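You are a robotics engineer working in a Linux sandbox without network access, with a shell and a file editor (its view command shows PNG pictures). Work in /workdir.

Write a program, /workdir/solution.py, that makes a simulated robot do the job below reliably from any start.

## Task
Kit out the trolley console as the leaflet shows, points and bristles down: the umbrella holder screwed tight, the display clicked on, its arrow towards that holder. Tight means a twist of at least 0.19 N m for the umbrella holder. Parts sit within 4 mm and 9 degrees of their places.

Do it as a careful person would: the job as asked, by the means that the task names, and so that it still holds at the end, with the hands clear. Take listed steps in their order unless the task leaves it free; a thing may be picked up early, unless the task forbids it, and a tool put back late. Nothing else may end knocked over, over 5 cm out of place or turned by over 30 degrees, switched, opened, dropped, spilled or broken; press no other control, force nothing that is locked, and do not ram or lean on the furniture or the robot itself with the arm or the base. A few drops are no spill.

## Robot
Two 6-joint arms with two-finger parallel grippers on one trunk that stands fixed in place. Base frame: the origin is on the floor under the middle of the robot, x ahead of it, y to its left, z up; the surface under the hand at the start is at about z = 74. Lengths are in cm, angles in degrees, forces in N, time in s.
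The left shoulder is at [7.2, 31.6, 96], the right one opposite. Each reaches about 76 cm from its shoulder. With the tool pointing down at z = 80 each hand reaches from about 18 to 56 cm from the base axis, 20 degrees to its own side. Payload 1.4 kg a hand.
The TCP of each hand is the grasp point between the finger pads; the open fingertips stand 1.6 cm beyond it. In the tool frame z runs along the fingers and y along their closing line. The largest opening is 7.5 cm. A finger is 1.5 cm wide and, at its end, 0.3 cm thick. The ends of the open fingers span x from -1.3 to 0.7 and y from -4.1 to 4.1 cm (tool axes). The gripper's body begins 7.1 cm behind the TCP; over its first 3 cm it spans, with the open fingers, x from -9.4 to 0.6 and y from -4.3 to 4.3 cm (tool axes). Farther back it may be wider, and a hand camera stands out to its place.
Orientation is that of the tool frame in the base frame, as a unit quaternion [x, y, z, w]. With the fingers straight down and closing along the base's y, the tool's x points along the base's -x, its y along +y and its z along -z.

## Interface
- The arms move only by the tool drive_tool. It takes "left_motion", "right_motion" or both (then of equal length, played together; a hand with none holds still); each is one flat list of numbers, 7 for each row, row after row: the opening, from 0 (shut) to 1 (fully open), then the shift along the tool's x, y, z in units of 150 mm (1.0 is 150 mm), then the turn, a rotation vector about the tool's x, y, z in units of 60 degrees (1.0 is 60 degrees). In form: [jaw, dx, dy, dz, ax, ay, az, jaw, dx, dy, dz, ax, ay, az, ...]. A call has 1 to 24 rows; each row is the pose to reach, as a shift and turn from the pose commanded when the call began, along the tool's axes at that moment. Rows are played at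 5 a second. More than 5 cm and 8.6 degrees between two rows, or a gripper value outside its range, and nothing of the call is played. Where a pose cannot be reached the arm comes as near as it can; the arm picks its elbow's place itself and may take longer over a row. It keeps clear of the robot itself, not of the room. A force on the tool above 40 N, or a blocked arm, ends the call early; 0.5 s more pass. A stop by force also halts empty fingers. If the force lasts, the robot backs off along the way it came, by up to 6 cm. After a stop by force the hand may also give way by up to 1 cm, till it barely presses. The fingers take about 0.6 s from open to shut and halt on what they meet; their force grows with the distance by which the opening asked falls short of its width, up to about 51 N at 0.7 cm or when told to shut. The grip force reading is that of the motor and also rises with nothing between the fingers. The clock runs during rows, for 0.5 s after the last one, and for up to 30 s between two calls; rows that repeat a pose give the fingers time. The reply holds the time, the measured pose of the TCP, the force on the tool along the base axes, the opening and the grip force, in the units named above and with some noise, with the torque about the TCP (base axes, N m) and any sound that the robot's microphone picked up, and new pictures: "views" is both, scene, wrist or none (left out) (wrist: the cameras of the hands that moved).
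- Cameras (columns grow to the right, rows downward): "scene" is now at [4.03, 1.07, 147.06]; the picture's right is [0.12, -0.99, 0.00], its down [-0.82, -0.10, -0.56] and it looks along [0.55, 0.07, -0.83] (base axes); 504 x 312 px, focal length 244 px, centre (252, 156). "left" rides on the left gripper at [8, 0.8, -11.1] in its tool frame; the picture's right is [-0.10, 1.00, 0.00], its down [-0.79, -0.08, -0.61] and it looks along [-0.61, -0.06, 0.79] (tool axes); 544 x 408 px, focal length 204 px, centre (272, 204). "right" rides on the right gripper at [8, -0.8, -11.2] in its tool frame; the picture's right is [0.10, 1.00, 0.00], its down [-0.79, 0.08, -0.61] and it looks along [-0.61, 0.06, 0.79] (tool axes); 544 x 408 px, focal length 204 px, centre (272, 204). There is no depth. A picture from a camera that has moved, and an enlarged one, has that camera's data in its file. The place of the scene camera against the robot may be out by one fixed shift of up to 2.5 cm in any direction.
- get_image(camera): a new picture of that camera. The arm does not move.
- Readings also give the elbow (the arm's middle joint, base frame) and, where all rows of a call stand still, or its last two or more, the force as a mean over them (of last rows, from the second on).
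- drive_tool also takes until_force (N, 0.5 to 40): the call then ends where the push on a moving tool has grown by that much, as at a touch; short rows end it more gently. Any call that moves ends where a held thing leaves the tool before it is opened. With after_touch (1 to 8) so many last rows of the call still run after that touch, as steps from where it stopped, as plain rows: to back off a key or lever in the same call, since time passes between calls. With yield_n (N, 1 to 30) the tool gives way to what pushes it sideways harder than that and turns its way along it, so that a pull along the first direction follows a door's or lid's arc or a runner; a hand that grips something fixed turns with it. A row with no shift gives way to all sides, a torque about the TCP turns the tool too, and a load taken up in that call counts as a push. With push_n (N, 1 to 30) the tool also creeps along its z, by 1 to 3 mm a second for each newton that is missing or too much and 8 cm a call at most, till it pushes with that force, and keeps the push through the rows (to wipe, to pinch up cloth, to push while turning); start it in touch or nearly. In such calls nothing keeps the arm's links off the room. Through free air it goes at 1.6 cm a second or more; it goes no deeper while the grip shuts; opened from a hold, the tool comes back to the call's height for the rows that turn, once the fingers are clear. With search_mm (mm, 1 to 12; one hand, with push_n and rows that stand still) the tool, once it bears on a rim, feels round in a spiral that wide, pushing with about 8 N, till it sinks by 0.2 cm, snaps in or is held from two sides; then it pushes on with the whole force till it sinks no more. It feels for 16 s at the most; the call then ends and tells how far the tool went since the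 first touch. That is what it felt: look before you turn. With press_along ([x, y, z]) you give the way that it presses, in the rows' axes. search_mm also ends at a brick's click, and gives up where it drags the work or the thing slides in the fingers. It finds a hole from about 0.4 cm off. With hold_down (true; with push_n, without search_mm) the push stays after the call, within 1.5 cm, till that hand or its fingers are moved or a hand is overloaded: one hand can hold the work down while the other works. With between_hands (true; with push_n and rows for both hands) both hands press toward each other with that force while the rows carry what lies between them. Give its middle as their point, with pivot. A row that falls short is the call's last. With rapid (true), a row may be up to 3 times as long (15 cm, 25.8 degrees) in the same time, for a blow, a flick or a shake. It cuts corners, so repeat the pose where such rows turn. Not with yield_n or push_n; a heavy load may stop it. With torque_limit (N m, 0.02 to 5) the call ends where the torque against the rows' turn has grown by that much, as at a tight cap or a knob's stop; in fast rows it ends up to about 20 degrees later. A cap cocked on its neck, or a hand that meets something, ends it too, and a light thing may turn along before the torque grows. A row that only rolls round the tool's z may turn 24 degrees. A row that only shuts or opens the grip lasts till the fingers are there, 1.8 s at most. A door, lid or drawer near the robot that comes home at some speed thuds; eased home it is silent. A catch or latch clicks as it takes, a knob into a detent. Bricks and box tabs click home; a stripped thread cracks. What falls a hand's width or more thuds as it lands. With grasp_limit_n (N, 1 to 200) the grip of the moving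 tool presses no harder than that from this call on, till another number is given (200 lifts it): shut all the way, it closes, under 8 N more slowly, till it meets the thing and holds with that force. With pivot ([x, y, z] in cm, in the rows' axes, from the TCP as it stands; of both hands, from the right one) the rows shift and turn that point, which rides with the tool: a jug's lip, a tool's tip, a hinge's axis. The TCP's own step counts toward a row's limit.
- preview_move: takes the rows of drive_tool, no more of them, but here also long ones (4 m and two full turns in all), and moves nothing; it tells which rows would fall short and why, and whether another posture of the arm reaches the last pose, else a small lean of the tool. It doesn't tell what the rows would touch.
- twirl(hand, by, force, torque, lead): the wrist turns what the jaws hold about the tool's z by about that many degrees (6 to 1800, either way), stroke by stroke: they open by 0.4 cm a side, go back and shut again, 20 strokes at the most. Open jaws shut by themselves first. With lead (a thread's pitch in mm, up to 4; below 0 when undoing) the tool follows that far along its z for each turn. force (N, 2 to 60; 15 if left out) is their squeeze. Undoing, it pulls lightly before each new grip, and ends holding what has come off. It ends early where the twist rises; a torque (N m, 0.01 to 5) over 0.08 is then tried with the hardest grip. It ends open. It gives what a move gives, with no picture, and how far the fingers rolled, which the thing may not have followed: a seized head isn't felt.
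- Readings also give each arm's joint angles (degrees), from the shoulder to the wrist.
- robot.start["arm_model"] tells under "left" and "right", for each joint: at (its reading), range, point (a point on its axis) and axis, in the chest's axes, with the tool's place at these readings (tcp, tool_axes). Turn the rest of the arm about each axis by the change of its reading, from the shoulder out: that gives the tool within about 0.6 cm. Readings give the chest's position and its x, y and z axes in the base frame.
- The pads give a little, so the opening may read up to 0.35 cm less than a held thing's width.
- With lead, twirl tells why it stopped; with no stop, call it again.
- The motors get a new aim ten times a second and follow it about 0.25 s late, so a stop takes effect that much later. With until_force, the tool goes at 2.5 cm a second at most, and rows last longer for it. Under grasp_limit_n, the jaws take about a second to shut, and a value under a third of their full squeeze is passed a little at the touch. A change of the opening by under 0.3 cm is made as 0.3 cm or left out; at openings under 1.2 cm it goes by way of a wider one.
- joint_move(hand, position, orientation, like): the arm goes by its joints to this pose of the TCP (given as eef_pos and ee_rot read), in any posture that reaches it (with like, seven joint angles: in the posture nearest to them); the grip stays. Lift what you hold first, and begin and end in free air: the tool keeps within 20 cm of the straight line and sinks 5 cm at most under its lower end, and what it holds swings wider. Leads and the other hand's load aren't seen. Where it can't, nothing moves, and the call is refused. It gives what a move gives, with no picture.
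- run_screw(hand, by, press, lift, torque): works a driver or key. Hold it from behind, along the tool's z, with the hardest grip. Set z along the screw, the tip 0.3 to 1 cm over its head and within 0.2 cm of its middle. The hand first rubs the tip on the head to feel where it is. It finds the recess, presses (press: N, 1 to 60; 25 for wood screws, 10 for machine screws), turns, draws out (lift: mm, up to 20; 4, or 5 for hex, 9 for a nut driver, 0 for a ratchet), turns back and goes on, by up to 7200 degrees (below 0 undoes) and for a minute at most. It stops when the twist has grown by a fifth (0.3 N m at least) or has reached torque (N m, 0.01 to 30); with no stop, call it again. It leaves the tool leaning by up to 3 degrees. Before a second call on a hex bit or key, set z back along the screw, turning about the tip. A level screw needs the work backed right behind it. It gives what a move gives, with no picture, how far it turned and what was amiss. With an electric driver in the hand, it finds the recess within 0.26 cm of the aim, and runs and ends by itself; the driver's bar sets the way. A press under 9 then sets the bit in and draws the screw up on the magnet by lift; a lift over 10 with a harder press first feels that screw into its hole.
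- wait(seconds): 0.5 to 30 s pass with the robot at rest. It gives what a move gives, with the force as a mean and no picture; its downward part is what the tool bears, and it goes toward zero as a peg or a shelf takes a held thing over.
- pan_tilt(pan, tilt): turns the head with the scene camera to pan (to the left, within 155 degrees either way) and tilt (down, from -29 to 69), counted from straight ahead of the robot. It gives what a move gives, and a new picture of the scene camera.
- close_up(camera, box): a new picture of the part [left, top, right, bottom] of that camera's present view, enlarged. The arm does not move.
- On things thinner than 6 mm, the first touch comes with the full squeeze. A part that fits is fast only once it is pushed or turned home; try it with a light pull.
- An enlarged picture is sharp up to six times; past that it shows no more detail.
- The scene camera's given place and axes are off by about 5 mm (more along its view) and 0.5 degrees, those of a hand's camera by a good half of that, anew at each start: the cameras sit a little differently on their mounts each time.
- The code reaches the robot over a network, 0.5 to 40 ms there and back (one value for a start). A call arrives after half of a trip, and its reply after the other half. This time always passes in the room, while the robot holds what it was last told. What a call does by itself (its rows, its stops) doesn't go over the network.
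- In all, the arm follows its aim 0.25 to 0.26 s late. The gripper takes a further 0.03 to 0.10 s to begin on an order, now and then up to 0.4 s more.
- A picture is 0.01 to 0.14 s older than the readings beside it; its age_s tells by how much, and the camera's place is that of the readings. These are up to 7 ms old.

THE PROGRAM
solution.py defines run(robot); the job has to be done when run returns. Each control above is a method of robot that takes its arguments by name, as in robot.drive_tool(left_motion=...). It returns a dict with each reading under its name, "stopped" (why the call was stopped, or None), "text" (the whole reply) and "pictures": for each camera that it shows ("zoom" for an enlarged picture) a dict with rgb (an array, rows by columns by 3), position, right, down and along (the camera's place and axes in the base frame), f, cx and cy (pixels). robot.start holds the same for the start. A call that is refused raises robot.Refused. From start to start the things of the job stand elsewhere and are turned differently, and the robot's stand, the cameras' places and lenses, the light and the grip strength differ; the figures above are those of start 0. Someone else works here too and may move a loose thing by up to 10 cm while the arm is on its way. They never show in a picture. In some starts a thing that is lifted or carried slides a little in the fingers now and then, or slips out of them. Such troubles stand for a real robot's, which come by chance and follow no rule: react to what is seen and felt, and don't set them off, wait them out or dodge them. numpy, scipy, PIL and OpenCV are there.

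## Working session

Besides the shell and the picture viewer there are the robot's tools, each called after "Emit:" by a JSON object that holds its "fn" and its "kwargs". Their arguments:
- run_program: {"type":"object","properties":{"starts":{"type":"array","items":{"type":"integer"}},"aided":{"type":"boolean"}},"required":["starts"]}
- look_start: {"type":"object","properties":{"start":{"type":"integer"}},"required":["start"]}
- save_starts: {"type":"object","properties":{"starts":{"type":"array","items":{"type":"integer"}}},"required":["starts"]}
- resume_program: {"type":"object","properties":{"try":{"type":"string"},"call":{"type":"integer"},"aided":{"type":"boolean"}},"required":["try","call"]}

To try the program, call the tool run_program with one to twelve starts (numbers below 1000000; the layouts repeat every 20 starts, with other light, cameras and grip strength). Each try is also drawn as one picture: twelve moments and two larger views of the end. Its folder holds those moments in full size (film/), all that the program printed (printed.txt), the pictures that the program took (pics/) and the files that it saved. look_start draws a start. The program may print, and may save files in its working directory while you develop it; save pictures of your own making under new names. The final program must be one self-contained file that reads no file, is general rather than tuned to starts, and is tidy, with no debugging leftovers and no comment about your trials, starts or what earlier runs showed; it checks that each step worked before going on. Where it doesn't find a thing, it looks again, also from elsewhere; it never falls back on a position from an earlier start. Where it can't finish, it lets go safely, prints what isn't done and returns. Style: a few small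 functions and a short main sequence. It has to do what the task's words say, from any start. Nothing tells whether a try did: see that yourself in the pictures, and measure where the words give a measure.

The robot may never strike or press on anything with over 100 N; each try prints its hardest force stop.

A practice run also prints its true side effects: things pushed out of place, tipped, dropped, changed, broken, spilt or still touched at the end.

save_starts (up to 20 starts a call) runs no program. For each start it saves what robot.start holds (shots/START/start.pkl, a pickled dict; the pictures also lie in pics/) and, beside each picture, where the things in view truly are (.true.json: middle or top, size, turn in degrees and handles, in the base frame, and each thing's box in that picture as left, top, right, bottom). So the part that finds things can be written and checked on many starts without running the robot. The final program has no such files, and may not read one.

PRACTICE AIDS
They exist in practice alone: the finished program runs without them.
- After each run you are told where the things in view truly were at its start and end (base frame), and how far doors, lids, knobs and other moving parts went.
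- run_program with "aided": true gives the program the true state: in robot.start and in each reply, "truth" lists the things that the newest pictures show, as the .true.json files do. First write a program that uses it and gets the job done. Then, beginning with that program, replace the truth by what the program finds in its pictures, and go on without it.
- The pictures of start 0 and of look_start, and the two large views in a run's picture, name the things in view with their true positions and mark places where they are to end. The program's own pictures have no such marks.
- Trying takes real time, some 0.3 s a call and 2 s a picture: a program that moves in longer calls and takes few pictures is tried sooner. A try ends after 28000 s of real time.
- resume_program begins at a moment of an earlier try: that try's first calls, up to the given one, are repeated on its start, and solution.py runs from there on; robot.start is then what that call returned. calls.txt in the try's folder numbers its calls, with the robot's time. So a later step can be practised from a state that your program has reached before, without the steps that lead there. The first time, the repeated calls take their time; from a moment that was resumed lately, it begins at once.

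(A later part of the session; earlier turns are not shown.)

```bash
cd /workdir && cat src/f_bench.py src/g_plan.py
```

```text
# ---------------------------------------------------------------- where things are

class Bench:
    """The things on the table as last seen, the arms and the cameras."""

    def __init__(self, robot):
        self.robot = robot
        self.left, self.right = self.arms = Arm(robot, "left"), Arm(robot, "right")
        self.console = Thing("console", console_solids())
        self.gear_block, self.tee_block = Thing("gear block", block_solids()), Thing("tee block", block_solids())
        self.bases = [self.console, self.gear_block, self.tee_block]
        self.parts = make_parts(self.gear_block, self.tee_block)
        self.holder, self.display, self.card, self.finder, self.cleaner = (self.parts[k] for k in (0, 1, 5, 6, 11))
        self.overview, self.towed = None, []

    def arm_for(self, part):
        """The arm that holds a part, or else the one on its side."""
        on_left = part.middle[1] > 0 if part.parent is None else part.block is self.tee_block
        return next((arm for arm in self.arms if arm.held is part), self.left if on_left else self.right)

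    def other(self, arm):
        return self.left if arm is self.right else self.right

    def group(self, base):
        return [base] + [part for part in self.parts if part.parent is base]

    def ground(self, thing):
        """What stands still round a thing."""
        if thing in self.bases:
            return self.standing()
        return [t for t in (self.group(thing.parent) if thing.parent else self.standing()) if t is not thing]

    def besides(self, things):
        known = [thing for base in self.bases if base.local is not None for thing in self.group(base)]
        known += [part for part in self.parts if part.parent not in self.bases]
        known += [thing for arm in self.arms for thing in (arm.hand, *arm.limbs)]
        return [thing for thing in known if thing not in things]

    def enlarged(self, camera, whole, point, radius):
        """A new picture of what lies within a radius of a point."""
        depth = carry(inv(whole.camera), [point])[0, 2]
        half = whole.size * np.clip(radius * whole.f / depth / whole.size[1], 1 / 12, 1 / 2)
        middle = np.clip(whole.pixels([point])[0], half, whole.size - half)
        return self.robot.close_up(camera=camera, box=np.r_[middle - half, middle + half].tolist())["pictures"]["zoom"]

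    def from_above(self, point=None, radius=17.0):
        if point is None:
            return View(self.robot.get_image(camera="scene")["pictures"]["scene"], self.overview.camera)
        return View(self.enlarged("scene", self.overview, point, radius), self.overview.camera)

    def follow(self, base, view, shift=1.0, turn=3.0):
        """Fit a base, with what stands on it, near where it was; tells how well it is seen."""
        things = self.group(base)
        fit = Fit([view], things, self.besides(things), base.pose, spread(shift * FLAT + self.height_doubt * UP, turn * UP))
        if fit.seen > 0.4:
            base.pose = fit.motion @ base.pose
        return fit.seen

    def search(self, base, view):
        """Find a base anywhere on the table."""
        found, before = [], base.local
        for guess in likely_poses(view, self.group(base), pose([52, 0, TABLE]), (32, 56), 1.5):
            base.pose = guess
            found.append((self.follow(base, view, 1.2, 5), base.pose))
        for _, guess in sorted(found, key=lambda f: -f[0])[:4]:
            near, sides = self.from_above(guess[:3, 3] + 3 * UP), []
            for turn in (0, 180):
                base.pose = guess @ pose(yaw=turn)
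                sides.append((self.follow(base, near), base.pose))
            seen, base.pose = max(sides, key=lambda f: f[0])
            say(base.name, np.round([f[0] for f in found], 2), np.round([f[0] for f in sides], 2))  #D
            if seen > 0.44:
                return near
        base.local = before
        raise Trouble(f"the {base.name} is not to be seen")

    def confirm(self, part, doubt):
        """Fit a part in a near picture from above; tells how well it is seen."""
        fit = Fit([self.from_above(part.middle, 8)], [part], self.besides([part]), pose(part.middle), doubt)
        keep("confirm " + part.name, fit)  #D
        part.pose = fit.motion @ part.pose
        return fit.seen

    def lay_down(self, part, guess):
        """Slide a part that seems to be on the table along the line of sight onto what is in fact under it."""
        for level in (DECK, BLOCK_TOP, 0):
            part.pose = guess
            ray = part.middle - self.overview.camera[:3, 3]
            part.pose = shifted(guess, ray * level / ray[2])
            if clearance(self.bases, np.array([[[*part.middle[:2], TABLE + level - 0.2]]]), 1) < 0:
                return

    def seek(self, part):
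        """Find a lost part: in its place, where it waited, near where it was last, or anywhere on the table."""
        last, part.missing = part.middle, False
        for part.parent, part.local in (self.console, part.place), (part.block, part.home):
            if self.confirm(part, spread([0.2, 0.2, 0.4], 3)) > 0.5:
                return
        part.parent = None
        for x, y in [last[:2]] + [(self.table_edge + x, y) for x in (16, 44) for y in (0, 40, -40)]:
            view, found = self.from_above([x, y, TABLE], 16), []
            view.ignore([*self.besides([part]), self.leaflet])
            for rest in part.rests:
                for guess in likely_poses(view, [part], shifted(rest, [x, y, TABLE]), (16, 23), 0.35):
                    self.lay_down(part, guess)
                    found.append((self.confirm(part, spread([0.3, 0.3, 0.05], [2, 2, 5])), part.pose))
            seen, part.pose = max(found, key=lambda f: f[0])
            say("  sought", seen, part.middle, part.pose[:3, 2])  #D
            if seen > 0.55:
                return
        part.pose = pose(last * FLAT)
        raise Missing(part)

    def survey(self, pan, tilt):
        """Find the console and the blocks, and set the scene camera right by them."""
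        picture = self.robot.pan_tilt(pan=pan, tilt=tilt)["pictures"]["scene"]
        self.overview = View(picture, given_pose(picture))
        self.height_doubt = 1.5
        views = [self.search(base, self.overview) for base in self.bases]
        lift = TABLE - np.mean([base.pose[2, 3] for base in self.bases])
        camera, self.height_doubt = shifted(self.overview.camera, lift * UP), 0.0
        for base in self.bases:
            base.pose = upright(base.pose, TABLE)
        for _ in range(3):
            for view, base in zip(views, self.bases):
                view.camera = self.overview.camera = camera
                self.follow(base, view, 0.3, 1)
            things = self.standing()
            fit = Fit(views, things, self.besides(things), self.console.pose, spread(0.3, 0.5))
            camera = inv(fit.motion) @ camera
            say(lift, fit.seen, fit.x * [1, 1, 1, 57, 57, 57])  #D
        self.mark_bounds()

    def mark_bounds(self):
        """The table's front edge is the first line across it; the leaflet stands behind the console."""
        corners = [carry(base.pose, base.solids[0].points)[:, 0] for base in self.bases]
        self.leaflet = Thing("leaflet", [slab(6, 46, -3, 30, at=(3, 0))], pose([corners[0].max() + 2.5, self.console.pose[1, 3], TABLE], pitch=15))
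        xs = np.arange(np.concatenate(corners).min() - 1, 16, -0.25)
        pixels = self.overview.pixels(np.stack(np.broadcast_arrays(xs[:, None], np.arange(-25, 25), TABLE), -1))
        lines = norm(np.median(self.overview.slopes(pixels, 1.0)[1], axis=1)) > 0.06
        self.table_edge = xs[lines.argmax()] - 0.5

    def standing(self):
        return [thing for base in self.bases for thing in self.group(base)]

    def from_hand(self, arm, point=None, radius=6.0):
        if point is None:
            return arm.see(self.robot.get_image(camera=arm.side)["pictures"][arm.side])
        whole = View(self.robot.start["pictures"][arm.side], arm.pose @ arm.mount)
        return arm.see(self.enlarged(arm.side, whole, point, radius))

    def look(self, arm, things=None, view=None):
        """Find out where the hand truly is, from how its camera sees things that stand still."""
        things, view = things or self.standing(), view or self.from_hand(arm)
        doubt, change = arm.expect()
        view.camera = arm.pose @ arm.mount
        fit = Fit([view], things, self.besides(things + arm.limbs), arm.pose, doubt)
        keep("look", fit)  #D
        if fit.seen < 0.38:
            raise Trouble("things are not where they were")
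        arm.learn(fit, doubt, change)
        view.camera = arm.pose @ arm.mount
        return view


def likely_poses(view, things, middle, extent, spacing, count=6):
    """The few places and turns of the first of some things, about a pose, at which the most of their edges are seen."""
    shifts = np.mgrid[-extent[0]:extent[0]:spacing, -extent[1]:extent[1]:spacing, 0:1].reshape(3, -1).T
    poses, scores = [], []
    for yaw in range(0, 360, 10):
        things[0].pose = pose(middle[:3, 3], yaw) @ shifted(middle, -middle[:3, 3])
        score = Edges(view, things, []).score(pose(shifts), 1.5)
        scores.append(np.sort(score)[-300:])
        poses.append(shifted(things[0].pose, shifts[score.argsort()[-300:]]))
    poses, scores, best = np.concatenate(poses), np.concatenate(scores), []
    for _ in range(count):
        best.append(poses[scores.argmax()])
        scores[(norm(poses[:, :3, 3] - best[-1][:3, 3]) < 1.5 + 2 * spacing) & (abs(wrap(yaw_of(poses) - yaw_of(best[-1]))) < 25)] = 0
    return best


# ---------------------------------------------------------------- choosing grips and ways

PAD = pose([-0.15, 0, 0.75])
LEANS = np.array([0, 8, 15, 22, 30, 38, 46, 55, 65, -8, -15, -22, -30])
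SLANTS = np.array([50, 58, 66, 74, -50, -58, -66])
LIFT = 3.5
EASY_REACH = 40.5, -3.0, -95.0  # x, y and yaw of the console that suit both arms' joints best
TRAIL = 37.0  # a block that is pulled by one end follows like a trailer of this length


def clearance(things, points, most):
    """The least distance from the things, up to `most`, for each set of points (sets x points x 3)."""
    flat = points.reshape(-1, 3)
    distance = np.full(len(flat), float(most))
    low = np.flatnonzero(flat[:, 2] < TABLE + 25)
    x, y, z = flat[low].T.copy()
    for thing in things:
        corners = carry(thing.pose, np.vstack([solid.points for solid in thing.solids]))
        start, end = corners.min(0) - most, corners.max(0) + most
        near = low[(z < end[2]) & (x > start[0]) & (x < end[0]) & (y > start[1]) & (y < end[1])]
        own = carry(inv(thing.pose), flat[near])
        for solid in thing.solids:
            if len(near) and np.ptp(solid.points[:, 2]) > 0.1:
                distance[near] = np.minimum(distance[near], solid.distance(own, most))
    return distance.reshape(points.shape[:-1]).min(-1)


def slack_at(arm, tools, lift=LIFT):
    return np.minimum(arm.angles(tools)[1], arm.angles(shifted(tools, lift * UP))[1])


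def merit(bench, arm, tools, opening, spared, lift=LIFT):
    """How well each tool pose keeps off the joints' ends and off other things; below zero it will not do."""
    slack = slack_at(arm, tools, lift)
    value, able = np.minimum(slack - 2, -1.0), slack > 2
    points = carry(tools[able], gripper_points(opening, 0.5))
    room = clearance([t for t in [*bench.parts, bench.leaflet] if t not in spared], points, 1.5)
    room = np.minimum(room, clearance([bench.other(arm).hand], points, 5) - 3.5)
    floor = np.minimum(clearance([b for b in bench.bases if b not in spared], points, 1), points[..., 2].min(-1) - TABLE)
    value[able] = np.where((room > 0.2) & (floor > -0.15), 10 + np.minimum(slack[able], 12) / 2 + 8 * np.sqrt(abs(room)), -1)
    return value


def sight(bench, arm, tools, point, part):
    """From 0 to 1, how freely the hand's camera sees a point from each tool pose."""
    rays = np.linspace((tools @ arm.mount)[..., :3, 3], point, 50, axis=-2)
    return np.maximum(clearance([p for p in bench.parts if p is not part], rays, 1), 0)


def grips(part):
    """Tool poses in the part's frame: headings x leans. A lying part is taken aslant, with the fingers' very ends."""
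    leans, pad = (SLANTS, pose([0, 0, 1.95 - part.width / 2])) if part.lying else (LEANS, PAD)
    return tool_pose(part.height * UP, np.array(part.headings)[:, None], leans) @ inv(pad)


def seat_for(bench, part):
    """Where the part is let go: at its place, or as much higher as keeps the fingers off the deck."""
    thread = 0.5 if part is bench.holder else 0
    return shifted(bench.console.pose @ part.place, max(DECK + 1.25 - part.place[2, 3] - part.height, thread) * UP)


def second_sight(bench, arm, tools, point):
    """From 0 to 1, how well the scene camera sees a point past the hand, and from another side than the hand's camera."""
    line_of_sight = unit(bench.overview.camera[:3, 3] - point)
    ray = carry(inv(tools), point + np.arange(4, 30)[:, None] * line_of_sight)
    room = np.min([solid.distance(ray.reshape(-1, 3), 3) for solid in gripper_solids(1.0)[6:8]], 0).reshape(ray.shape[:-1])
    apart = norm(np.cross(unit((tools @ arm.mount)[..., :3, 3] - point), line_of_sight))
    return np.maximum(room.min(-1), 0) / 3 * np.minimum(apart / 0.6, 1)


def placing_merit(bench, arm, part, tools):
    mouth = carry(bench.console.pose, [[*part.place[:2, 3], DECK]])[0]
    value = merit(bench, arm, tools, part.width + 0.8, [part], max(part.rim + 2.5 - part.place[2, 3], LIFT))
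    return value + (value > 0) * (5 * sight(bench, arm, tools, mouth, part) + 3 * second_sight(bench, arm, tools, mouth))


def placing_merits(bench, arm, part):
    """For each grip, the merit of placing the part, turned in the best of the ways in which it fits."""
    value = placing_merit(bench, arm, part, seat_for(bench, part) @ grips(part))
    return np.maximum(value, value.max(0)) if len(part.spins) > 1 else value


def choose_grip(bench, arm, part):
    """The best grip that serves both where the part is and where it goes, rather one not yet tried; or None."""
    options = grips(part)
    taking, placing = merit(bench, arm, part.pose @ options, part.width + 1.0, [part]), placing_merits(bench, arm, part)
    awkward = abs(np.degrees(np.arcsin(-options[..., 2, 0])) - 10) / 5 + 30 * abs((part.pose @ options)[..., 2, 1])
    awkward += sum(6 * (abs(options - tried)[..., :3, :3].max((-2, -1)) < 0.1) for tried in part.tried)
    value = np.where(np.minimum(taking, placing) > 0, 100 + (taking + placing) / 2 - awkward, -1)
    best = np.unravel_index(value.argmax(), value.shape)
    say(part.name, "heading", part.headings[best[0]], "lean", np.degrees(np.arcsin(-options[best][2, 0])), "merit", value[best])  #D
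    return options[best] if value[best] > 0 else None


def route(bench, arm, goal):
    """Joint readings along a smooth way to a tool pose that keeps the hand and its load clear."""
    load = [arm.held] if arm.held else []
    points = [gripper_points(round(arm.opening if load else arm.jaw), 1.2)] + [carry(part.local, part.points) for part in load]
    things = [t for t in [*bench.bases, *bench.parts, bench.leaflet] if t not in load]
    ends, rng = np.array([arm.aim, goal]), np.random.default_rng(0)
    best = np.inf, None, None
    for width in (1, 3, 5, 8):
        out = unit((ends[:, :3, 3] - SHOULDER[arm.side]) * FLAT)
        rise = rng.uniform(0, 1, (16, 1, 1)) * 0.6 + rng.uniform(0, 0.4, (16, 2, 1))
        tilts = Rotation.from_rotvec((np.cross(out, UP) * rise * rng.uniform(0.2, 1, (16, 2, 1))).reshape(-1, 3))
        vias = shifted(ends, 24 * rise * UP + width * (rng.standard_normal((16, 2, 3)) - out / 2))
        vias[..., :3, :3] = tilts.as_matrix().reshape(16, 2, 3, 3) @ ends[:, :3, :3]
        knots = np.tile(arm.angles(ends)[0][[0, 0, 1, 1]], (16, 1, 1))
        knots[:, 1:3] = np.clip(arm.angles(vias)[0], JOINT_RANGE[:, 0] + 2, JOINT_RANGE[:, 1] - 2)
        tools = arm.frames(curve(knots, 28))[-1]
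        swept = carry(tools, np.vstack(points))
        room = np.minimum(clearance(things, swept, 3.5), swept[..., 2].min(-1) - TABLE)
        steps = norm(np.gradient(tools[..., :3, 3], axis=1))
        cost = (steps * (1 + (3.5 - room) ** 3)).sum(1) + 100 * np.maximum(room[0, [0, -1]].min() - room.min(1), 0)
        k = cost.argmin()
        best = min(best, (cost[k], knots[k], room[k]), key=lambda b: b[0])
        if best[2][7:-7].min() > 2.5 and best[2].min() > best[2][[0, -1]].min() - 0.2:
            break
    say("route", width, best[0], best[2][::3])  #D
    if best[2].min() < min(0.15, best[2][0] - 0.1):
        raise Trouble("there is no free way for the hand")
    return curve(best[1], 400)


def curve(knots, count):
    t = (1 - np.cos(np.linspace(0, np.pi, count))) / 2
    return np.c_[(1 - t) ** 3, 3 * t * (1 - t) ** 2, 3 * t ** 2 * (1 - t), t ** 3] @ knots


def swing(arm, goal):
    """Go straight by the joints, high above the table."""
    arm.sweep(curve(arm.angles(np.array([arm.aim, arm.aim, goal, goal]))[0], 400))


def travel(bench, arm, goal):
    arm.sweep(route(bench, arm, goal))


# ---------------------------------------------------------------- bringing the work within reach

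# the console's walls that can be pinched: the place, the heading along the wall, and its thickness
WALLS = ([((0.5, 6.48), 0, 4.6)] + [((-10.2, y), 0, 1.1) for y in (-8.2, -2.7, 2.7, 8.2)]
         + [((-12.96, y), 90, 1.1) for y in (-5.4, 0, 5.4)])
PINCHES = [(tool_pose([*at, DECK - 0.4 - width / 12], heading + turn, lean) @ inv(PAD), width)
           for at, heading, width in WALLS for turn in (0, 180) for lean in LEANS[1:7]]


def pinch_cost(grip, width):
    """The thick wall and upright fingers give the surest hold."""
    return 3 - width / 4 + abs(grip[2, 0]) / 2 + abs(grip[1, 3]) / 40


def pinchable(bench, arm, tools, width):
    return merit(bench, arm, tools, width + 1.6, [bench.console]) > 0


def table_room(bench, base, poses, *more):
    """For each pose of a base, its distance from other things on the table and how far it keeps behind the table's edge."""
    rim = carry(poses, surface(base.solids[1:2], 1.5) * FLAT + UP)
    others = [t for t in [*bench.bases, *bench.parts, *more] if t is not base and t.parent is None]
    return clearance(others, rim, 2), rim[..., 0].min(-1) - bench.table_edge


def least_by_region(values, regions):
    least = np.full(regions.max() + 1, np.inf)
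    np.minimum.at(least, regions[regions > 0], values[regions > 0])
    return least[regions]


def cheapest_way(cells, toll, start, ends):
    """Flat indices of the cheapest way through a grid's open cells, each cell having a cost for ending there."""
    nodes, places = np.flatnonzero(cells), np.argwhere(cells)
    a, b = KDTree(places).query_pairs(1.8, output_type="ndarray").T
    lengths = norm(places[a] - places[b]) * (toll[cells][a] + toll[cells][b])
    first = np.searchsorted(nodes, start)
    cost, before = dijkstra(csr_matrix((lengths, (a, b)), (len(nodes),) * 2), False, first, True)
    way = [(ends[cells] + cost / 200).argmin()]
    while way[-1] != first:
        way.append(before[way[-1]])
    return nodes[way[::-1]]


def next_drag(bench):
    """Arm, grip, wall thickness and path for the first of the few drags that bring the console within easy reach."""
    start, (best_x, best_y, best_yaw) = bench.console.pose, EASY_REACH
    goal = pose([max(best_x, bench.table_edge + 10), best_y, TABLE], best_yaw)
    x, y, yaw = np.mgrid[-6:36:1.5, -30:30:1.5, -15:376:7.5]
    poses = shifted(goal @ pose(yaw=yaw), np.stack([x, y, 0 * x], -1))
    far = np.hypot(norm(poses[..., :3, 3] - start[:3, 3]), (yaw - (yaw_of(start) - best_yaw) % 360) / 5)
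    here = far.argmin()
    poses.reshape(-1, 4, 4)[here] = start
    room, inside = np.stack([table_room(bench, bench.console, row, bench.leaflet) for row in poses], 1)
    free = (room > -0.7) & (inside > -4) | (far < 2)
    toll = 1 + 2 * (2 - room) ** 2 + np.maximum(-inside, 0)
    flaws = np.hypot(norm(poses[..., :3, 3] - goal[:3, 3]), wrap(yaw_of(poses) - best_yaw) / 4) - 0.8 * room
    flaws += 4 * np.maximum(1.3 - room, 0) + 1.5 * np.maximum(-inside, 0)
    options = []
    for arm, (grip, width) in product(bench.arms, PINCHES):
        slack = np.full(free.shape, -9, np.float32)
        slack[free] = slack_at(arm, poses[free] @ grip)
        if not pinchable(bench, arm, start[None] @ grip, width)[0]:
            slack[far < 3] = -9
        cost = np.maximum(12 - slack, 0) / 8 + float(pinch_cost(grip, width))
        for cells, brushing in ((room > 0.3) | (far < 2), 0), (free, 4):
            regions = ndimage.label(cells & (slack > np.minimum(far - 1, 5)), np.ones((3, 3, 3)), np.int16)[0]
            options.append((arm, grip, width, regions, cost + brushing))
    least, best = flaws.flat[here], None
    for *_, regions, cost in options * 4:
        flaws = np.minimum(flaws, least_by_region(flaws, regions) + cost)
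    for arm, grip, width, regions, cost in options:
        if least_by_region(flaws, regions).flat[here] + cost.flat[here] < least:
            way = cheapest_way(regions == regions.flat[here], toll, here, flaws)
            way = way[np.cumprod(pinchable(bench, arm, poses.reshape(-1, 4, 4)[way] @ grip, width)) > 0]
            if len(way) > 1 and flaws.flat[way[-1]] + cost.flat[here] < least:
                least, best = flaws.flat[way[-1]] + cost.flat[here], (arm, grip, width, poses.reshape(-1, 4, 4)[way])
    return best


def steadying_pinch(bench, arm):
    """The grip, and the wall's thickness, by which an arm best holds the console still."""
    for grip, width in sorted(PINCHES, key=lambda pinch: pinch_cost(*pinch)):
        if pinchable(bench, arm, bench.console.pose[None] @ grip, width)[0] and slack_at(arm, bench.console.pose @ grip) > 6:
            return grip, width
    raise Trouble("the console cannot be held")


def towing_path(bench):
    """Poses through which the gear block trails after the cleaner till card and finder are easily reached."""
    block, arm, handle = bench.gear_block, bench.right, bench.cleaner.home[:3, 3] * FLAT
    pulls = np.mgrid[-24:4:2, -16:17:2, 0:1].reshape(3, -1).T
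    yaw, paths = np.full(len(pulls), yaw_of(block.pose)), []
    for t in np.linspace(0, 1, 16):
        paths.append(pose(carry(block.pose, [handle]) + pulls * [t ** 3, t * (2 - t), 0], yaw) @ pose(-handle))
        yaw = yaw + np.degrees((pulls * [3 * t * t, 2 - 2 * t, 0] * paths[-1][:, :3, 0]).sum(1) / 15 / TRAIL)
    room, inside = np.array([table_room(bench, block, poses) for poses in paths[1:]]).min(0)
    value = -norm(pulls) / 3 + 10 * np.minimum(room - 1.2, 0) + np.minimum(inside, 0) - 200 * ((room < -0.4) | (inside < -5))
    for part in {bench.card, bench.finder} & set(bench.group(block)):
        options = grips(part)[placing_merits(bench, arm, part) > 0]
        slack = slack_at(arm, (paths[-1] @ part.local)[:, None] @ options).max(1, initial=-99)
        value += np.minimum(slack, 12) + 3 * np.minimum(slack - 5, 0)
    say("tow", pulls[value.argmax()], value.max(), room[value.argmax()], inside[value.argmax()])  #D
    return np.array(paths)[:, value.argmax()]


def longest_stroke(bench, arm, part):
    """Grips, turning clockwise, for the longest stroke that the arm can make round a standing part."""
    options = tool_pose(part.height * UP, np.arange(360, 0, -6)[:, None], LEANS[:4]) @ inv(PAD)
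    able = merit(bench, arm, part.pose @ options, part.width + 1.0, [part]) > 0
    counts = np.cumprod([np.roll(able, -k, 0) for k in range(32)], 0).sum(0)
    first, lean = np.unravel_index((counts - LEANS[:4] / 4).argmax(), counts.shape)
    say("stroke", counts[first, lean], LEANS[lean])  #D
    return np.roll(options[:, lean], -first, 0)[:counts[first, lean]]
```

```bash
cd /workdir && cat src/h_steps.py src/i_main.py src/debug.py src/exp1.py; cat build.py lg sm pt
```

```text
# ---------------------------------------------------------------- getting ready

def rest(bench, arm):
    """Take an arm out of the way; one that holds a part keeps it over where it took it."""
    goal = arm.raised(arm.held.taken_from @ inv(arm.held.local), LIFT) if arm.held else arm.rest_pose
    if gap_between(arm.aim, goal)[0] > 2:
        travel(bench, arm, goal)


def calibrate(bench, arm):
    """Learn where the hand's camera sits, from the fingers in its picture, and how the arm's readings err."""
    inward = -1 if arm is bench.left else 1
    views = []
    for y, heading, lean in ((0, -20, 15), (15, 60, 25)):
        swing(arm, tool_pose(SHOULDER[arm.side] + [34, y * inward, 1], heading * inward, lean))
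        views.append(bench.look(arm))
    for view in views:
        view.camera = arm.pose @ arm.mount
    fit = Fit(views, [arm.hand], [], view.camera, spread([0.3, 0.3, 0.55], 0.3))
    keep("fingers", fit)  #D
    arm.mount = inv(fit.motion @ arm.pose) @ view.camera
    arm.doubt[6:9, 6:9] += 0.3 * np.eye(3)
    bench.look(arm)
    rest(bench, arm)


def refind(bench, base):
    """Look where a base stands now."""
    seen = bench.follow(base, bench.from_above(base.pose[:3, 3] + 3 * UP), 1.5, 5)
    say("  refind", base.name, seen, base.pose[:2, 3], yaw_of(base.pose))  #D
    if seen < 0.44:
        bench.search(base, bench.from_above())


def locate(bench, arm, thing):
    """See from near by just how a thing stands; a second camera and a wider search settle a doubt."""
    things = bench.group(thing)
    fit = Fit([bench.look(arm)], things, bench.besides(things), thing.pose, thing.play)
    if thing in bench.parts and (fit.seen < 0.6 or thing.parent is None):
        wider = Fit(two_views(bench, arm, thing, bench.ground(thing)), things, bench.besides(things), thing.pose, 3 * thing.play)
        say("  wider", fit.seen, wider.seen)  #D
        fit = wider if wider.seen > fit.seen - 0.1 else fit
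    keep("waiting " + thing.name, fit)  #D
    if fit.seen < 0.35:
        raise Missing(thing)
    thing.pose = fit.motion @ thing.pose


def reach(bench, arm, thing, grip, opening, over):
    """Bring the open fingers down round a thing, looking on the way."""
    arm.jaw = min(opening, 7.5)
    travel(bench, arm, arm.raised(thing.pose @ grip, over))
    locate(bench, arm, thing)
    for height in (over - 1, 0):
        goal = arm.raised(thing.pose @ grip, height)
        for _ in range(5):
            touched = arm.move(goal, speed=4) or arm.force[2] > 10
            if touched:
                arm.move(shifted(arm.pose, GIVE * arm.force))
            if not height or gap_between(arm.pose, goal)[0] > 0.22:
                bench.look(arm, bench.ground(thing))
            say(" reach", height, step_between(goal, arm.pose) * [1, 1, 1, 57, 57, 57], arm.force)  #D
            if gap_between(arm.pose, goal)[0] < 0.22 or touched:
                break
        if gap_between(arm.pose, goal)[0] > 0.6:
            raise Trouble(f"the fingers do not get round the {thing.name}")


def drag(bench, arm, base, path, opening):
    """Grip a base and slide it through poses; the soft arm is told to go as much farther as it lags."""
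    grip = inv(base.pose) @ arm.pose
    arm.open(0)
    for goal in [*path[1:], path[-1]]:
        arm.nudge(goal @ grip, speed=5)
        base.pose = upright(arm.pose @ inv(grip), TABLE)
        say(" drag", step_between(goal, arm.pose @ inv(grip)) * [1, 1, 1, 57, 57, 57], gap_between(arm.pose, arm.aim), arm.force, arm.moment, arm.opening, arm.reply["stopped"])  #D
        if gap_between(arm.pose, arm.aim)[0] > 7:
            break
    arm.move(base.pose @ grip)
    arm.open(opening)
    arm.move(shifted(arm.aim, 3 * UP))
    rest(bench, arm)
    for moved in bench.bases:
        refind(bench, moved)


def bring_console_near(bench):
    for _ in range(6):
        plan = next_drag(bench)
        if plan is None:
            return
        arm, grip, width, path = plan
        say("pinch", arm.side, width, grip[:2, 3], len(path), path[-1, :2, 3], yaw_of(path[-1]))  #D
        reach(bench, arm, bench.console, grip, width + 1.8, 4)
        drag(bench, arm, bench.console, path, width + 1.5)


def tow(bench, path):
    """Slide the gear block by the cleaner that sticks in it."""
    arm, handle = bench.right, bench.cleaner
    options = shifted(grips(handle)[::2, :7].reshape(-1, 4, 4), -2 * UP)
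    value = merit(bench, arm, path[::5] @ handle.local @ options[:, None], 3.0, [handle]).min(1)
    if value.max() < 0:
        raise Trouble("the gear block is out of reach")
    reach(bench, arm, handle, options[value.argmax()], 3.0, 5.5)
    drag(bench, arm, bench.gear_block, path, 3.5)


def tow_back(bench):
    while bench.towed:
        tow(bench, np.array([bench.gear_block.pose, *bench.towed[-1][-2::-1]]))
        bench.towed.pop()


# ---------------------------------------------------------------- taking and placing

def pick(bench, arm, part):
    grip = choose_grip(bench, arm, part)
    while grip is None and part in (bench.card, bench.finder) and part.parent is part.block and len(bench.towed) < 2:
        path = towing_path(bench)
        tow(bench, path)
        bench.towed.append(path)
        grip = choose_grip(bench, arm, part)
    if grip is None:
        raise Trouble(f"the {part.name} is out of reach")
    part.tried.append(grip)
    reach(bench, arm, part, grip, part.width + 1.0, part.length - part.height + 2.5)
    arm.open(0)
    say("gripped", arm.opening, arm.reply[arm.side + "_grasp_force"])  #D
    measure(bench, arm, part, bench.ground(part))
    part.attach(arm.hand)
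    arm.held, part.taken_from = part, part.pose


def two_views(bench, arm, part, ground):
    """Near pictures of a part by the hand's camera and the scene camera, both set right by what stands round it."""
    close = bench.look(arm, ground, bench.from_hand(arm, carry(part.pose, [2 * UP])[0], 9))
    above = bench.from_above(part.middle, 10)
    above.camera = inv(Fit([above], ground, bench.besides(ground), part.pose, spread(0.2, 0.3)).motion) @ above.camera
    return [close, above]


def measure(bench, arm, part, ground):
    """See where the hand is and how the part sits in it: as before, or slid in the fingers."""
    if not arm.holds(part):
        raise Missing(part)
    views, best = two_views(bench, arm, part, ground), None
    for doubt in spread(0.12, 1.5), spread([0.5, 0.15, 0.5], [2, 8, 1.5]), spread([1, 0.15, 1], [2, 20, 1.5]):
        if best is None or best.seen < 0.8:
            fit = Fit(views, [part], bench.besides([part]), arm.pose @ PAD, doubt)
            if best and fit.seen > best.seen + 0.05: say("   SLID", best.seen, fit.seen, fit.x * [1, 1, 1, 57, 57, 57])  #D
            best = fit if best is None or fit.seen > best.seen + 0.05 else best
    keep(part.name, best, part, bench.besides([part]))  #D
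    if best.seen < 0.3:
        raise Trouble(f"the {part.name} is not seen in the fingers")
    part.pose = best.motion @ part.pose


def hover(bench, arm, part, rim):
    """Bring a part over its place; gives the pose in which to let it go."""
    seats = seat_for(bench, part) @ pose(yaw=part.spins)
    value = placing_merit(bench, arm, part, seats @ inv(part.local))
    seat = seats[value.argmax()]
    if value.max() < -2:
        raise Trouble(f"the place of the {part.name} is out of reach")
    say("hover", value.max(), arm.angles(seat @ inv(part.local))[0])  #D
    travel(bench, arm, upright(seat, rim + 2.5) @ inv(part.local))
    bench.look(arm, bench.group(bench.console))
    arm.move(upright(seat, rim + 1.2) @ inv(part.local))
    measure(bench, arm, part, bench.group(bench.console))
    return seat


def sink(arm, part, seat, rim):
    """Lower a held part in short steps, pushing as hard as a tight fit needs; tells whether it got past the rim."""
    height = foot = (arm.aim @ part.local)[2, 3]
    push = 0.0
    for _ in range(30):
        height -= 0.3 if foot > rim - 0.5 or push > 18 else np.clip(foot - seat[2, 3] - 0.1, 0.3, 0.7)
        arm.move(upright(seat, height) @ inv(part.local), speed=0.8 if foot > rim - 0.5 else 2)
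        push = arm.force[2]
        foot = part.pose[2, 3] + GIVE * push
        say(" step", step_between(upright(seat, rim), part.pose) * [1, 1, 1, 57, 57, 57], arm.pose[2, 3] - arm.aim[2, 3], arm.force)  #D
        clicked = part.clips and "snap" in str(arm.reply.get("heard"))
        part.fast |= clicked
        if push > 4.5 and foot > rim - 0.2 and not clicked:
            return False
        strained = push > 32 or arm.stopped or gap_between(arm.pose, arm.aim)[1] > 4
        if clicked or strained or foot < seat[2, 3] + (0.2 if push < 3 and not part.clips else -0.15):
            break
    if push > 3:
        arm.move(upright(seat, foot) @ inv(part.local))
    return part.fast if part.clips else foot < max(seat[2, 3] + 0.35, rim - 1.5)


def insert(bench, part):
    """Take a part and put it into its place; where it bears on the rim, lift it and aim anew."""
    arm, rim = bench.arm_for(part), TABLE + part.rim
    rest(bench, bench.other(arm))
    if arm.held is None:
        half_way_in = part.parent is bench.console
        pick(bench, arm, part)
        if half_way_in and sink(arm, part, upright(part.pose, seat_for(bench, part)[2, 3]), rim):
            return release(bench, arm, part)
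        arm.move(shifted(arm.aim, LIFT * UP), speed=4)
        say("lifted", arm.opening, arm.force, arm.pose[:3, 3] - arm.aim[:3, 3])  #D
    refind(bench, bench.console)
    seat = hover(bench, arm, part, rim)
    for peck in range(14):
        aim = shifted(seat, 0.055 * np.sqrt(max(peck - 1, 0)) * np.array([np.cos(2.4 * peck), np.sin(2.4 * peck), 0]))
        arm.move(upright(aim, rim + 0.3) @ inv(part.local), speed=3)
        measure(bench, arm, part, bench.group(bench.console))
        arm.move(upright(aim, rim + 0.25) @ inv(part.local), speed=1)
        say(" peck", peck, step_between(seat, aim)[:2])  #D
        if sink(arm, part, aim, rim):
            return release(bench, arm, part)
    raise Trouble(f"the {part.name} does not go in")


def release(bench, arm, part):
    arm.open(part.width + 0.9)
    arm.held, part.parent, part.local = None, bench.console, part.place
    arm.move(shifted(arm.aim, min(part.length - part.height + 2, LIFT) * UP), speed=5)
    views = two_views(bench, arm, part, bench.ground(part))
    fit = Fit(views, [part], bench.besides([part]), part.pose, spread([0.1, 0.1, 0.7], 3))
    keep("seated " + part.name, fit)  #D
    if fit.seen < 0.35:
        raise Missing(part)
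    part.pose = fit.motion @ part.pose


def wind_up(arm, part):
    """Turn the gripped holder on by single degrees; tells whether it stands a firm twist."""
    for _ in range(12):
        arm.drive([part.pose @ pose(yaw=-1.2) @ inv(part.pose) @ arm.aim])
        say("  wind", yaw_of(arm.aim), yaw_of(arm.pose), arm.moment)  #D
        if arm.moment[2] > TIGHT:
            return True
    return False


def screw(bench):
    """Turn the holder down its stud, stroke by stroke, while the other hand holds the console."""
    arm, helper, part = bench.right, bench.left, bench.holder
    pinch, width = steadying_pinch(bench, helper)
    reach(bench, helper, bench.console, pinch, width + 1.8, 4)
    helper.open(0)
    stroke = longest_stroke(bench, arm, part)
    reach(bench, arm, part, stroke[0], part.width + 1.2, 4)
    way = part.pose @ stroke
    for _ in range(600 // len(way)):
        arm.open(0)
        part.fast = bool(arm.drive(shifted(way, -0.2 * UP), torque_limit=0.3)) and wind_up(arm, part)
        say(" turn", arm.stopped, step_between(arm.aim, arm.pose) * [1, 1, 1, 57, 57, 57], arm.force, arm.moment)  #D
        if part.fast:
            break
        arm.open(part.width + 1.2)
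        arm.drive(way[abs(wrap(yaw_of(way) - yaw_of(arm.aim))).argmin()::-1])
    arm.move(arm.pose)
    helper.open(width + 1.5)
    helper.move(shifted(helper.aim, 3 * UP))
    rest(bench, helper)
    release(bench, arm, part)


def put(bench, part):
    if part.missing:
        bench.seek(part)
    if part.parent is not bench.console or not (part.seated or part is bench.holder):
        insert(bench, part)
    if part is bench.holder and not part.seated:
        screw(bench)
    if not part.seated:
        raise Trouble(f"the {part.name} does not sit right")


# ---------------------------------------------------------------- the job

def look_round(bench):
    """Take the arms out of the picture and find the console and the blocks; tells whether they were found."""
    for pan, tilt in (0, 56), (0, 48), (15, 60), (-15, 60):
        try:
            for arm in bench.arms:
                swing(arm, arm.rest_pose)
            bench.survey(pan, tilt)
            return True
        except Trouble as trouble:
            print("Trouble:", trouble)
    return False


def stand_back(bench):
    """Free the fingers, take the hands out of the way and look where the console and the blocks are."""
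    for arm in bench.arms:
        if gap_between(arm.pose, arm.rest_pose)[0] > 3:
            arm.move(arm.pose)
            arm.open(0 if arm.held else arm.opening + 1.0)
            if arm.held and not arm.holds(arm.held):
                arm.lose()
            arm.move(arm.raised(arm.aim, 2))
    for arm in bench.arms:
        rest(bench, arm)
    for base in bench.bases:
        refind(bench, base)


def let_go(bench):
    """Set down what a hand still holds where it was taken."""
    for arm in bench.arms:
        if arm.held:
            rest(bench, arm)
            bench.look(arm)
            arm.move(arm.held.taken_from @ inv(arm.held.local), speed=2, until_force=12)
            arm.lose()
    stand_back(bench)


def inspect(bench):
    """With the hands clear, see that all parts are still in their places."""
    stand_back(bench)
    for part in bench.group(bench.console)[1:]:
        before = part.local
        part.missing, part.local = bench.confirm(part, spread(0.1, 2)) < 0.2, before


def persist(bench, task, *things):
    """Do a step; after a mishap, stand back, look and try it again. Tells whether it was done."""
    for attempt in range(4):
        try:
            if attempt:
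                stand_back(bench)
            task(bench, *things)
            return True
        except (Trouble, ValueError, IndexError, bench.robot.Refused) as trouble:
            print("Trouble:", trouble)
            if not isinstance(trouble, Trouble): print(traceback.format_exc())  #D
            snapshot(bench)  #D
    return False


def kit_out(bench):
    for part in bench.parts:
        if not part.seated: checkpoint(bench, part.name)  #D
        for _ in range(2):
            if not part.seated and not persist(bench, put, part):
                persist(bench, let_go)
        if part is bench.finder:
            persist(bench, tow_back)


def run(robot):
    bench = Bench(robot)
    if look_round(bench) and all(persist(bench, calibrate, arm) for arm in bench.arms):
        persist(bench, bring_console_near)
        for _ in range(2):
            kit_out(bench)
            if persist(bench, inspect) and all(part.seated for part in bench.parts):
                break
    left_over = [part.name for part in bench.parts if not part.seated]
    print("Not done: " + ", ".join(left_over) if left_over else "The console is kitted out.")
    verdict(bench)  #D

import pickle, time, traceback
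np.set_printoptions(precision=2,suppress=True,linewidth=200)
def say(*a): print(*[f'{x:.2f}' if isinstance(x,(float,np.floating)) else np.array(x) if isinstance(x,tuple) else x for x in a])
KEPT=[];COUNT=[0]
def overlay(fit,k):
    e=fit.edges[k];im=cv2.resize(e.view.rgb,None,fx=2,fy=2,interpolation=cv2.INTER_CUBIC)
    off,cl=e.offsets(fit.motion,2)
    for u,o,c in zip(e.view.pixels(carry(fit.motion,e.points)),off,cl):
        cv2.circle(im,tuple(np.round(((np.clip(u,-99,9999)+.5)*2-.5)*16).astype(int).tolist()),18,(0,255,0) if c>.3 and abs(o)<1 else (255,0,255),-1,cv2.LINE_AA,4)
    return im
def keep(name,fit,part=None,others=None):
    COUNT[0]+=1
    say(f'  [{COUNT[0]}]',name,fit.seen,fit.count,fit.x*[1,1,1,57,57,57])
    for k in range(len(fit.edges)): cv2.imwrite(f'f{COUNT[0]:04d}_{k}.jpg',overlay(fit,k)[...,::-1],[cv2.IMWRITE_JPEG_QUALITY,75])
    if part is not None:
        KEPT.append(dict(n=COUNT[0],name=name,pose=fit.motion@part.pose,frame=fit.frame,others=[(t.name,t.pose,len(t.solids) and float(t.solids[3 if t.name=='hand' else 0].points[:,1].min()),float(t.solids[0].points[:,2].max())) for t in others],
            views=[(cv2.imencode('.jpg',e.view.rgb,[cv2.IMWRITE_JPEG_QUALITY,97,cv2.IMWRITE_JPEG_SAMPLING_FACTOR,cv2.IMWRITE_JPEG_SAMPLING_FACTOR_444])[1],e.view.f,e.view.centre,e.view.camera) for e in fit.edges]))
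class Counted:
    def __init__(s,robot): s.r=robot;s.n=0;s.start=robot.start;s.Refused=robot.Refused;s.pics=0
    def __getattr__(s,name):
        def call(**k):
            s.n+=1;r=getattr(s.r,name)(**k);s.pics+=len(r.get('pictures') or ())
            t=[l for l in r['text'].split('\n') if l.strip() and 'joints allow' not in l and not l.startswith(('stops so','left_','right_','chest','head','clock'))]
            if t and name not in ('get_image','close_up','pan_tilt'): say('   TEXT',s.n,' | '.join(t)[:400])
            return r
        return call
ARM='jaw errors doubt command seen_at given_mount mount read opening'.split()
def checkpoint(b,label):
    things=b.bases+b.parts+[a.hand for a in b.arms]
    st=dict(arms=[{k:getattr(a,k) for k in ARM} for a in b.arms],things=[(t.local,t.parent and things.index(t.parent),{k:v for k,v in vars(t).items() if k in ('fast','missing')}) for t in things],
       over=(b.overview.f,b.overview.centre,b.overview.camera,b.overview.rgb.shape),edge=b.table_edge,leaflet=b.leaflet.pose,towed=b.towed,n=b.robot.n,count=COUNT[0])
    pickle.dump(st,open(f'cp{b.robot.n}.pkl','wb'));say('=====',label,'call',b.robot.n,'clock',max(a.reply['clock'] for a in b.arms))
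def restored(robot,st):
    pic=dict(rgb=np.zeros((408,544,3),'u1'),f=204.,cx=272,cy=204,position=[0,0,0],right=[1,0,0],down=[0,1,0],along=[0,0,1])
    robot.n=st['n'];COUNT[0]=st['count'];robot.start=dict(robot.wait(seconds=.5),pictures=dict(left=pic,right=pic))
    b=Bench(robot);things=b.bases+b.parts+[a.hand for a in b.arms]
    for t,(T,p,d) in zip(things,st['things']): t.local=T;t.parent=None if p is None else things[p];vars(t).update(d)
    for p,(T,_,d) in zip(b.parts,st['things'][3:]):
        if 'fast' not in d and p.parent is b.console: p.fast=True
    for a,d in zip(b.arms,st['arms']):
        vars(a).update(d);a.take(robot.start);a.held=next((p for p in b.parts if p.parent is a.hand),None)
    f,c,C,shape=st['over'];b.overview=View(dict(rgb=np.zeros(shape,'u1'),f=f,cx=c[0]+.5,cy=c[1]+.5),C);b.height_doubt=0
    b.mark_bounds();b.table_edge=st['edge'];b.leaflet.pose=st['leaflet'];b.towed=st.get('towed',[])
    return b
def guarded(fn):
    def run(robot):
        t=time.time();robot=Counted(robot)
        try: fn(robot)
        except Exception: print(traceback.format_exc())
        pickle.dump(KEPT,open('kept.pkl','wb'));say('real',time.time()-t,'cpu',time.process_time(),'pics',robot.pics);print(' '*3000)
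    return run

def snapshot(b):
    r=b.robot.close_up(camera='scene',box=[90,70,414,270]);cv2.imwrite(f's{COUNT[0]:04d}.jpg',r['pictures']['zoom']['rgb'][...,::-1])
    ours=[p.middle for p in b.parts if p.parent is None or p.parent.local is not None]+[t.pose[:3,3]+[0,0,h] for t,h in zip(b.bases,(2.4,1.2,1.2)) if t.local is not None]
    for t in r.get('truth') or ():
        if 'centre' in t and ours and max(t['size'])<30 and 'leaf' not in t['name'] and norm(np.array(ours)-t['centre']).min()>1.8: say('   TRUTH',t['name'],t['centre'],t['yaw'],t['tilt'])
def verdict(b):
    r=b.robot.get_image(camera='scene');T=r.get('truth')
    b.from_above(b.console.pose[:3,3]+4*UP,13)
    if not T: return
    c=next(t for t in T if t['name']=='trolley console');C=pose([*c['centre'][:2],74],yaw_of(b.console.pose)+wrap(c['yaw']-yaw_of(b.console.pose))*.5);o=[]
    for p in b.parts:
        w=carry(C@p.place,[p.length/2*UP])[0];t=min((t for t in T if 'centre' in t),key=lambda t:norm(w-t['centre']));d=norm(w-t['centre'])
        o.append('?' if d>2.4 else f'{10*d:.0f}' if d<.35 and (t['tilt']<8 or 'ball' in p.name or 'chip' in p.name and abs(t['tilt']-90)<8) else f'<{p.name} {d:.1f} {t["tilt"]}>')
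    say('VERDICT',*o)
full_run=run
@guarded
def run(robot):
    if 'STATE' not in globals(): return full_run(robot)
    b=restored(robot,STATE)
    kit_out(b)
    persist(b,inspect)
    print([p.name for p in b.parts if not p.seated],'not done')
    verdict(b)
import glob,sys
src=''.join(open(f).read() for f in sorted(glob.glob('/workdir/src/[a-y]_*.py')))
if len(sys.argv)>1 and sys.argv[1]=='final':
    src=''.join(l for l in src.splitlines(True) if not l.rstrip().endswith('#D'))
else:
    src+=open('/workdir/src/debug.py').read()
    for f in sys.argv[1:]: src+=f'STATE=pickle.loads({open(f,"rb").read()!r})\n' if f.endswith('pkl') else open(f).read()
open('/workdir/solution.py','w').write(src);compile(src,'s','exec');print(src.count('\n'),'lines')
#!/bin/bash
# lg START [run]: compact log
d=$(ls -d /workdir/runs/${2:-*}_start$1 /workdir/runs/${2:-*}_start$1_* 2>/dev/null | sort | tail -1); sed 's/  */ /g; s/\b0\././g; s/\[ /[/g; s/ \]/]/g' $d/printed.txt | cut -c1-${W:-330}
#!/bin/bash
# sm RUN: troubles per start
for d in /workdir/runs/$1_*; do echo "## $(basename $d) pecks $(awk '/^=====/{if(s)printf "%d ",n;n=0;s=1} /^ peck/{n++} END{print n}' $d/printed.txt) $(grep -c 'heard: snap' $d/printed.txt)snap $(grep -c SLID $d/printed.txt)slid $(grep ^real $d/printed.txt | cut -c1-9)"; awk '/^=====/{p=$2" "$3" "$4} /^ *\[[0-9]+\]/{n=$1} /Trouble|FAILED|NOT SEATED|TRUTH|VERDICT|Error|done/||(/TEXT/&&!/torque grew|snap/){print substr(p,1,14), n, substr($0,1,'${W:-130}')}' $d/printed.txt | sed 's/  */ /g' | head -${N:-8}; done
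#!/bin/bash
# pt START "part name" [run]: log of one part
./lg $1 "$3" | awk -v p="$2" '/^=====/&&!/tight|on clip/{on=index($0,p)} on' | grep -v -E "${X:-route|\] look}" | cut -c1-${W:-130} | head -${N:-30}
```

```bash
cd /workdir && N=45 ./pt 52 "short tee 1" 025; echo; N=40 ./pt 43 "short tee 1" 025
```

```text
===== short tee 1 call 649 clock 851.20
short tee 1 heading 90 lean 30.00 merit 122.62
 [201] waiting short tee 1 .94 29 [-. . -. .02 -.01 -.]
 reach 2.00 [-.05 -.01 -.09 .14 -.01 -.03] [.1 .4 .7]
 reach 0 [-.01 -.05 -.15 .15 .26 -.06] [1.2 -.1 1.4]
gripped .98 59.20
 [204] short tee 1 .84 56 [-.04 -. -.02 -.31 -.09 .17]
lifted .98 [-.6 1.5 -1.5] [-.02 -.03 -.14]
 refind console .72 [43.14 -10.83] -94.28
hover 27.66 [-57.04 60.84 55.18 34.91 11.51 23.92]
 [207] short tee 1 .78 87 [.02 -.03 -.02 .21 .55 -.07]
 [209] short tee 1 .77 80 [.01 -.01 -.01 -.05 .29 .07]
 peck 0 [. .]
 step [.06 -.01 .05 -.24 -. -.2] .10 [-5.8 6.6 -.3]
 step [.05 .03 -.11 -.08 -.02 -.21] .24 [-.5 -1.2 1.]
 step [.03 .02 -.33 -.15 .07 -.18] .32 [-3.7 6.4 .6]
 step [-.05 .04 -.5 -.04 .11 -.08] .45 [4.7 -6.6 5.]
 step [.01 .17 -.7 .18 . -.11] .55 [.7 -1. 8.2]
 step [-.03 .69 -.89 1.49 .26 -.09] 1.04 [-1.6 2.7 8.]
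 step [-.18 1.45 -1.13 3.1 .4 -.42] 1.48 [-1.1 .6 9.3]
 step [-.2 1.8 -1.42 3.72 .43 -.48] 1.88 [-1.8 4.3 13.7]
 step [-.15 1.87 -1.62 4.01 .1 -.64] 2.37 [-5. 9.2 21.3]
 SLID .45 .67 [.28 -.08 .16 1.22 2.56 -.37]
 [211] short tee 1 .67 73 [.28 -.08 .16 1.22 2.56 -.37]
 peck 1 [. .]
 step [.41 -.94 -.8 -2.01 -.98 -.29] -.74 [1.3 -3.4 -4.7]
 step [.49 -.96 -1.16 -2.01 -.98 -.29] -.40 [1.1 -3.1 .7]
 step [.39 -.68 -1.34 -1.31 -.88 -.33] .12 [-.6 .9 3.8]
 step [.37 -.01 -1.53 .07 -.71 -.35] .62 [.8 -.7 8.2]
 step [.41 .33 -1.84 .82 -.67 -.5] 1.00 [-1.3 2.7 11.1]
 step [.48 .38 -2.04 1.05 -.91 -.64] 1.49 [-7.5 11.9 20.2]
 step [.53 .41 -2.08 1.11 -1. -.67] 1.75 [-4.6 8.7 22.5]
 step [.64 .47 -2.15 1.16 -1.19 -.89] 1.98 [-3.8 7.2 24.7]
 step [.75 .49 -2.29 1.32 -1.34 -1.02] 2.14 [-5.1 10.1 28.6]
 step [.87 .41 -2.6 1.11 -1.65 -1.03] 2.14 [-4.5 12.5 29.2]
 step [.88 .36 -2.81 1.11 -1.65 -1.03] 2.23 [-5.4 11.2 30.2]
 step [.91 .38 -2.89 1.25 -1.96 -1.2] 2.45 [-7.3 15.4 31.7]
 TEXT 698 stopped in row 1 (left hand): the force on the tool passed its limit at 40 N (the readings are from after the stop); the
 step [1.01 .72 -2.02 2.23 -2.39 -1.3] .00 [-3.9 9. 12.5]
Trouble: things are not where they were
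 refind console .65 [42.44 -10.21] -98.46
 refind gear block .78 [58.44 -43.06] -89.94
 refind tee block .80 [53.55 17.66] -61.65

===== short tee 1 call 610 clock 782.00
short tee 1 heading 90 lean 30.00 merit 122.70
 [200] waiting short tee 1 .94 31 [-.01 . -. -.28 -.07 .01]
 reach 2.00 [.07 .07 .09 . .36 .08] [-3.8 .4 .7]
 reach 0 [-.01 -.12 .01 -.2 .35 .21] [.4 .4 1.]
gripped .97 53.50
 [203] short tee 1 .79 63 [-. -.04 -.01 -.28 -.03 .15]
lifted .97 [.9 -.2 -1.4] [-.03 .05 -.05]
 refind console .76 [48.52 -5.59] -94.14
hover 27.59 [-46.73 59.23 58.46 39.71 15.59 30.08]
 [206] short tee 1 .68 92 [-.01 -.01 . -.18 .04 .12]
 [208] short tee 1 .74 95 [-.02 -.01 .02 -.21 .01 .14]
 peck 0 [-. .]
 step [.02 -.07 .07 .21 -.09 -.18] .12 [-.1 -.3 .9]
 step [.03 -.06 -.24 .28 -.17 -.21] .11 [.4 -.5 4.6]
 [210] short tee 1 .81 96 [-.02 -.02 -.01 -.26 .06 .17]
 peck 1 [-. .]
 step [-. -.05 .01 -.08 .09 -.34] .06 [.9 -1.6 1.2]
 step [-.02 -.01 -.19 .09 .23 -.3] .15 [1.7 -.8 .7]
 step [.04 .01 -.28 .18 .12 -.24] .37 [3.7 -3.9 5.5]
 step [.1 .06 -.43 .25 .03 -.26] .52 [-3.4 3.7 5.7]
 step [.07 .3 -.55 .83 -.1 -.29] .69 [-4. 5. 7.8]
 step [.03 .64 -.58 1.49 .05 -.49] .95 [-2.8 2.8 7.5]
 step [-.08 .95 -.67 2.15 -.05 -.34] 1.15 [-3.7 3.3 8.9]
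 step [-.25 1.71 -.92 3.63 .41 -.43] 1.58 [-3.6 1.9 11.3]
 step [-.2 1.83 -1.24 3.72 .3 -.37] 1.96 [-5.4 5.9 16.2]
 step [-.05 1.9 -1.51 4.27 -.1 -.64] 2.38 [-1.5 3.5 22.1]
 SLID .35 .45 [.09 .03 -.12 -.65 1.54 .2]
 [212] short tee 1 .45 92 [.09 .03 -.12 -.65 1.54 .2]
 peck 2 [.01 .05]
 step [.16 -.83 -.68 -1.74 -.29 .37] -.62 [5.6 -5.7 -3.4]
 step [.18 -.53 -.86 -1.08 -.31 .21] -.10 [4. -4. 3.5]
 step [.21 -.21 -1.01 -.18 -.32 .22] .44 [1.6 -.4 6.1]
 step [.26 .06 -1.2 .49 -.47 -.05] .95 [-.7 . 11.2]
 step [.52 .46 -1.49 1.51 -1.05 -.46] 1.35 [-1.8 4.8 14.6]
 step [.59 .49 -1.67 1.67 -1.24 -.43] 1.87 [-2. 7.1 23.8]
 step [.59 .53 -1.73 1.74 -1.33 -.45] 2.11 [-4.1 8.9 27.5]
 step [.64 .49 -1.91 1.83 -1.44 -.39] 2.23 [-3.9 9.9 28.8]
 step [.75 .41 -2.27 1.53 -1.82 -.43] 2.17 [-3.5 10. 28.7]
 step [.78 .39 -2.34 1.94 -2.08 -.5] 2.39 [-3.9 11.4 31.9]
```

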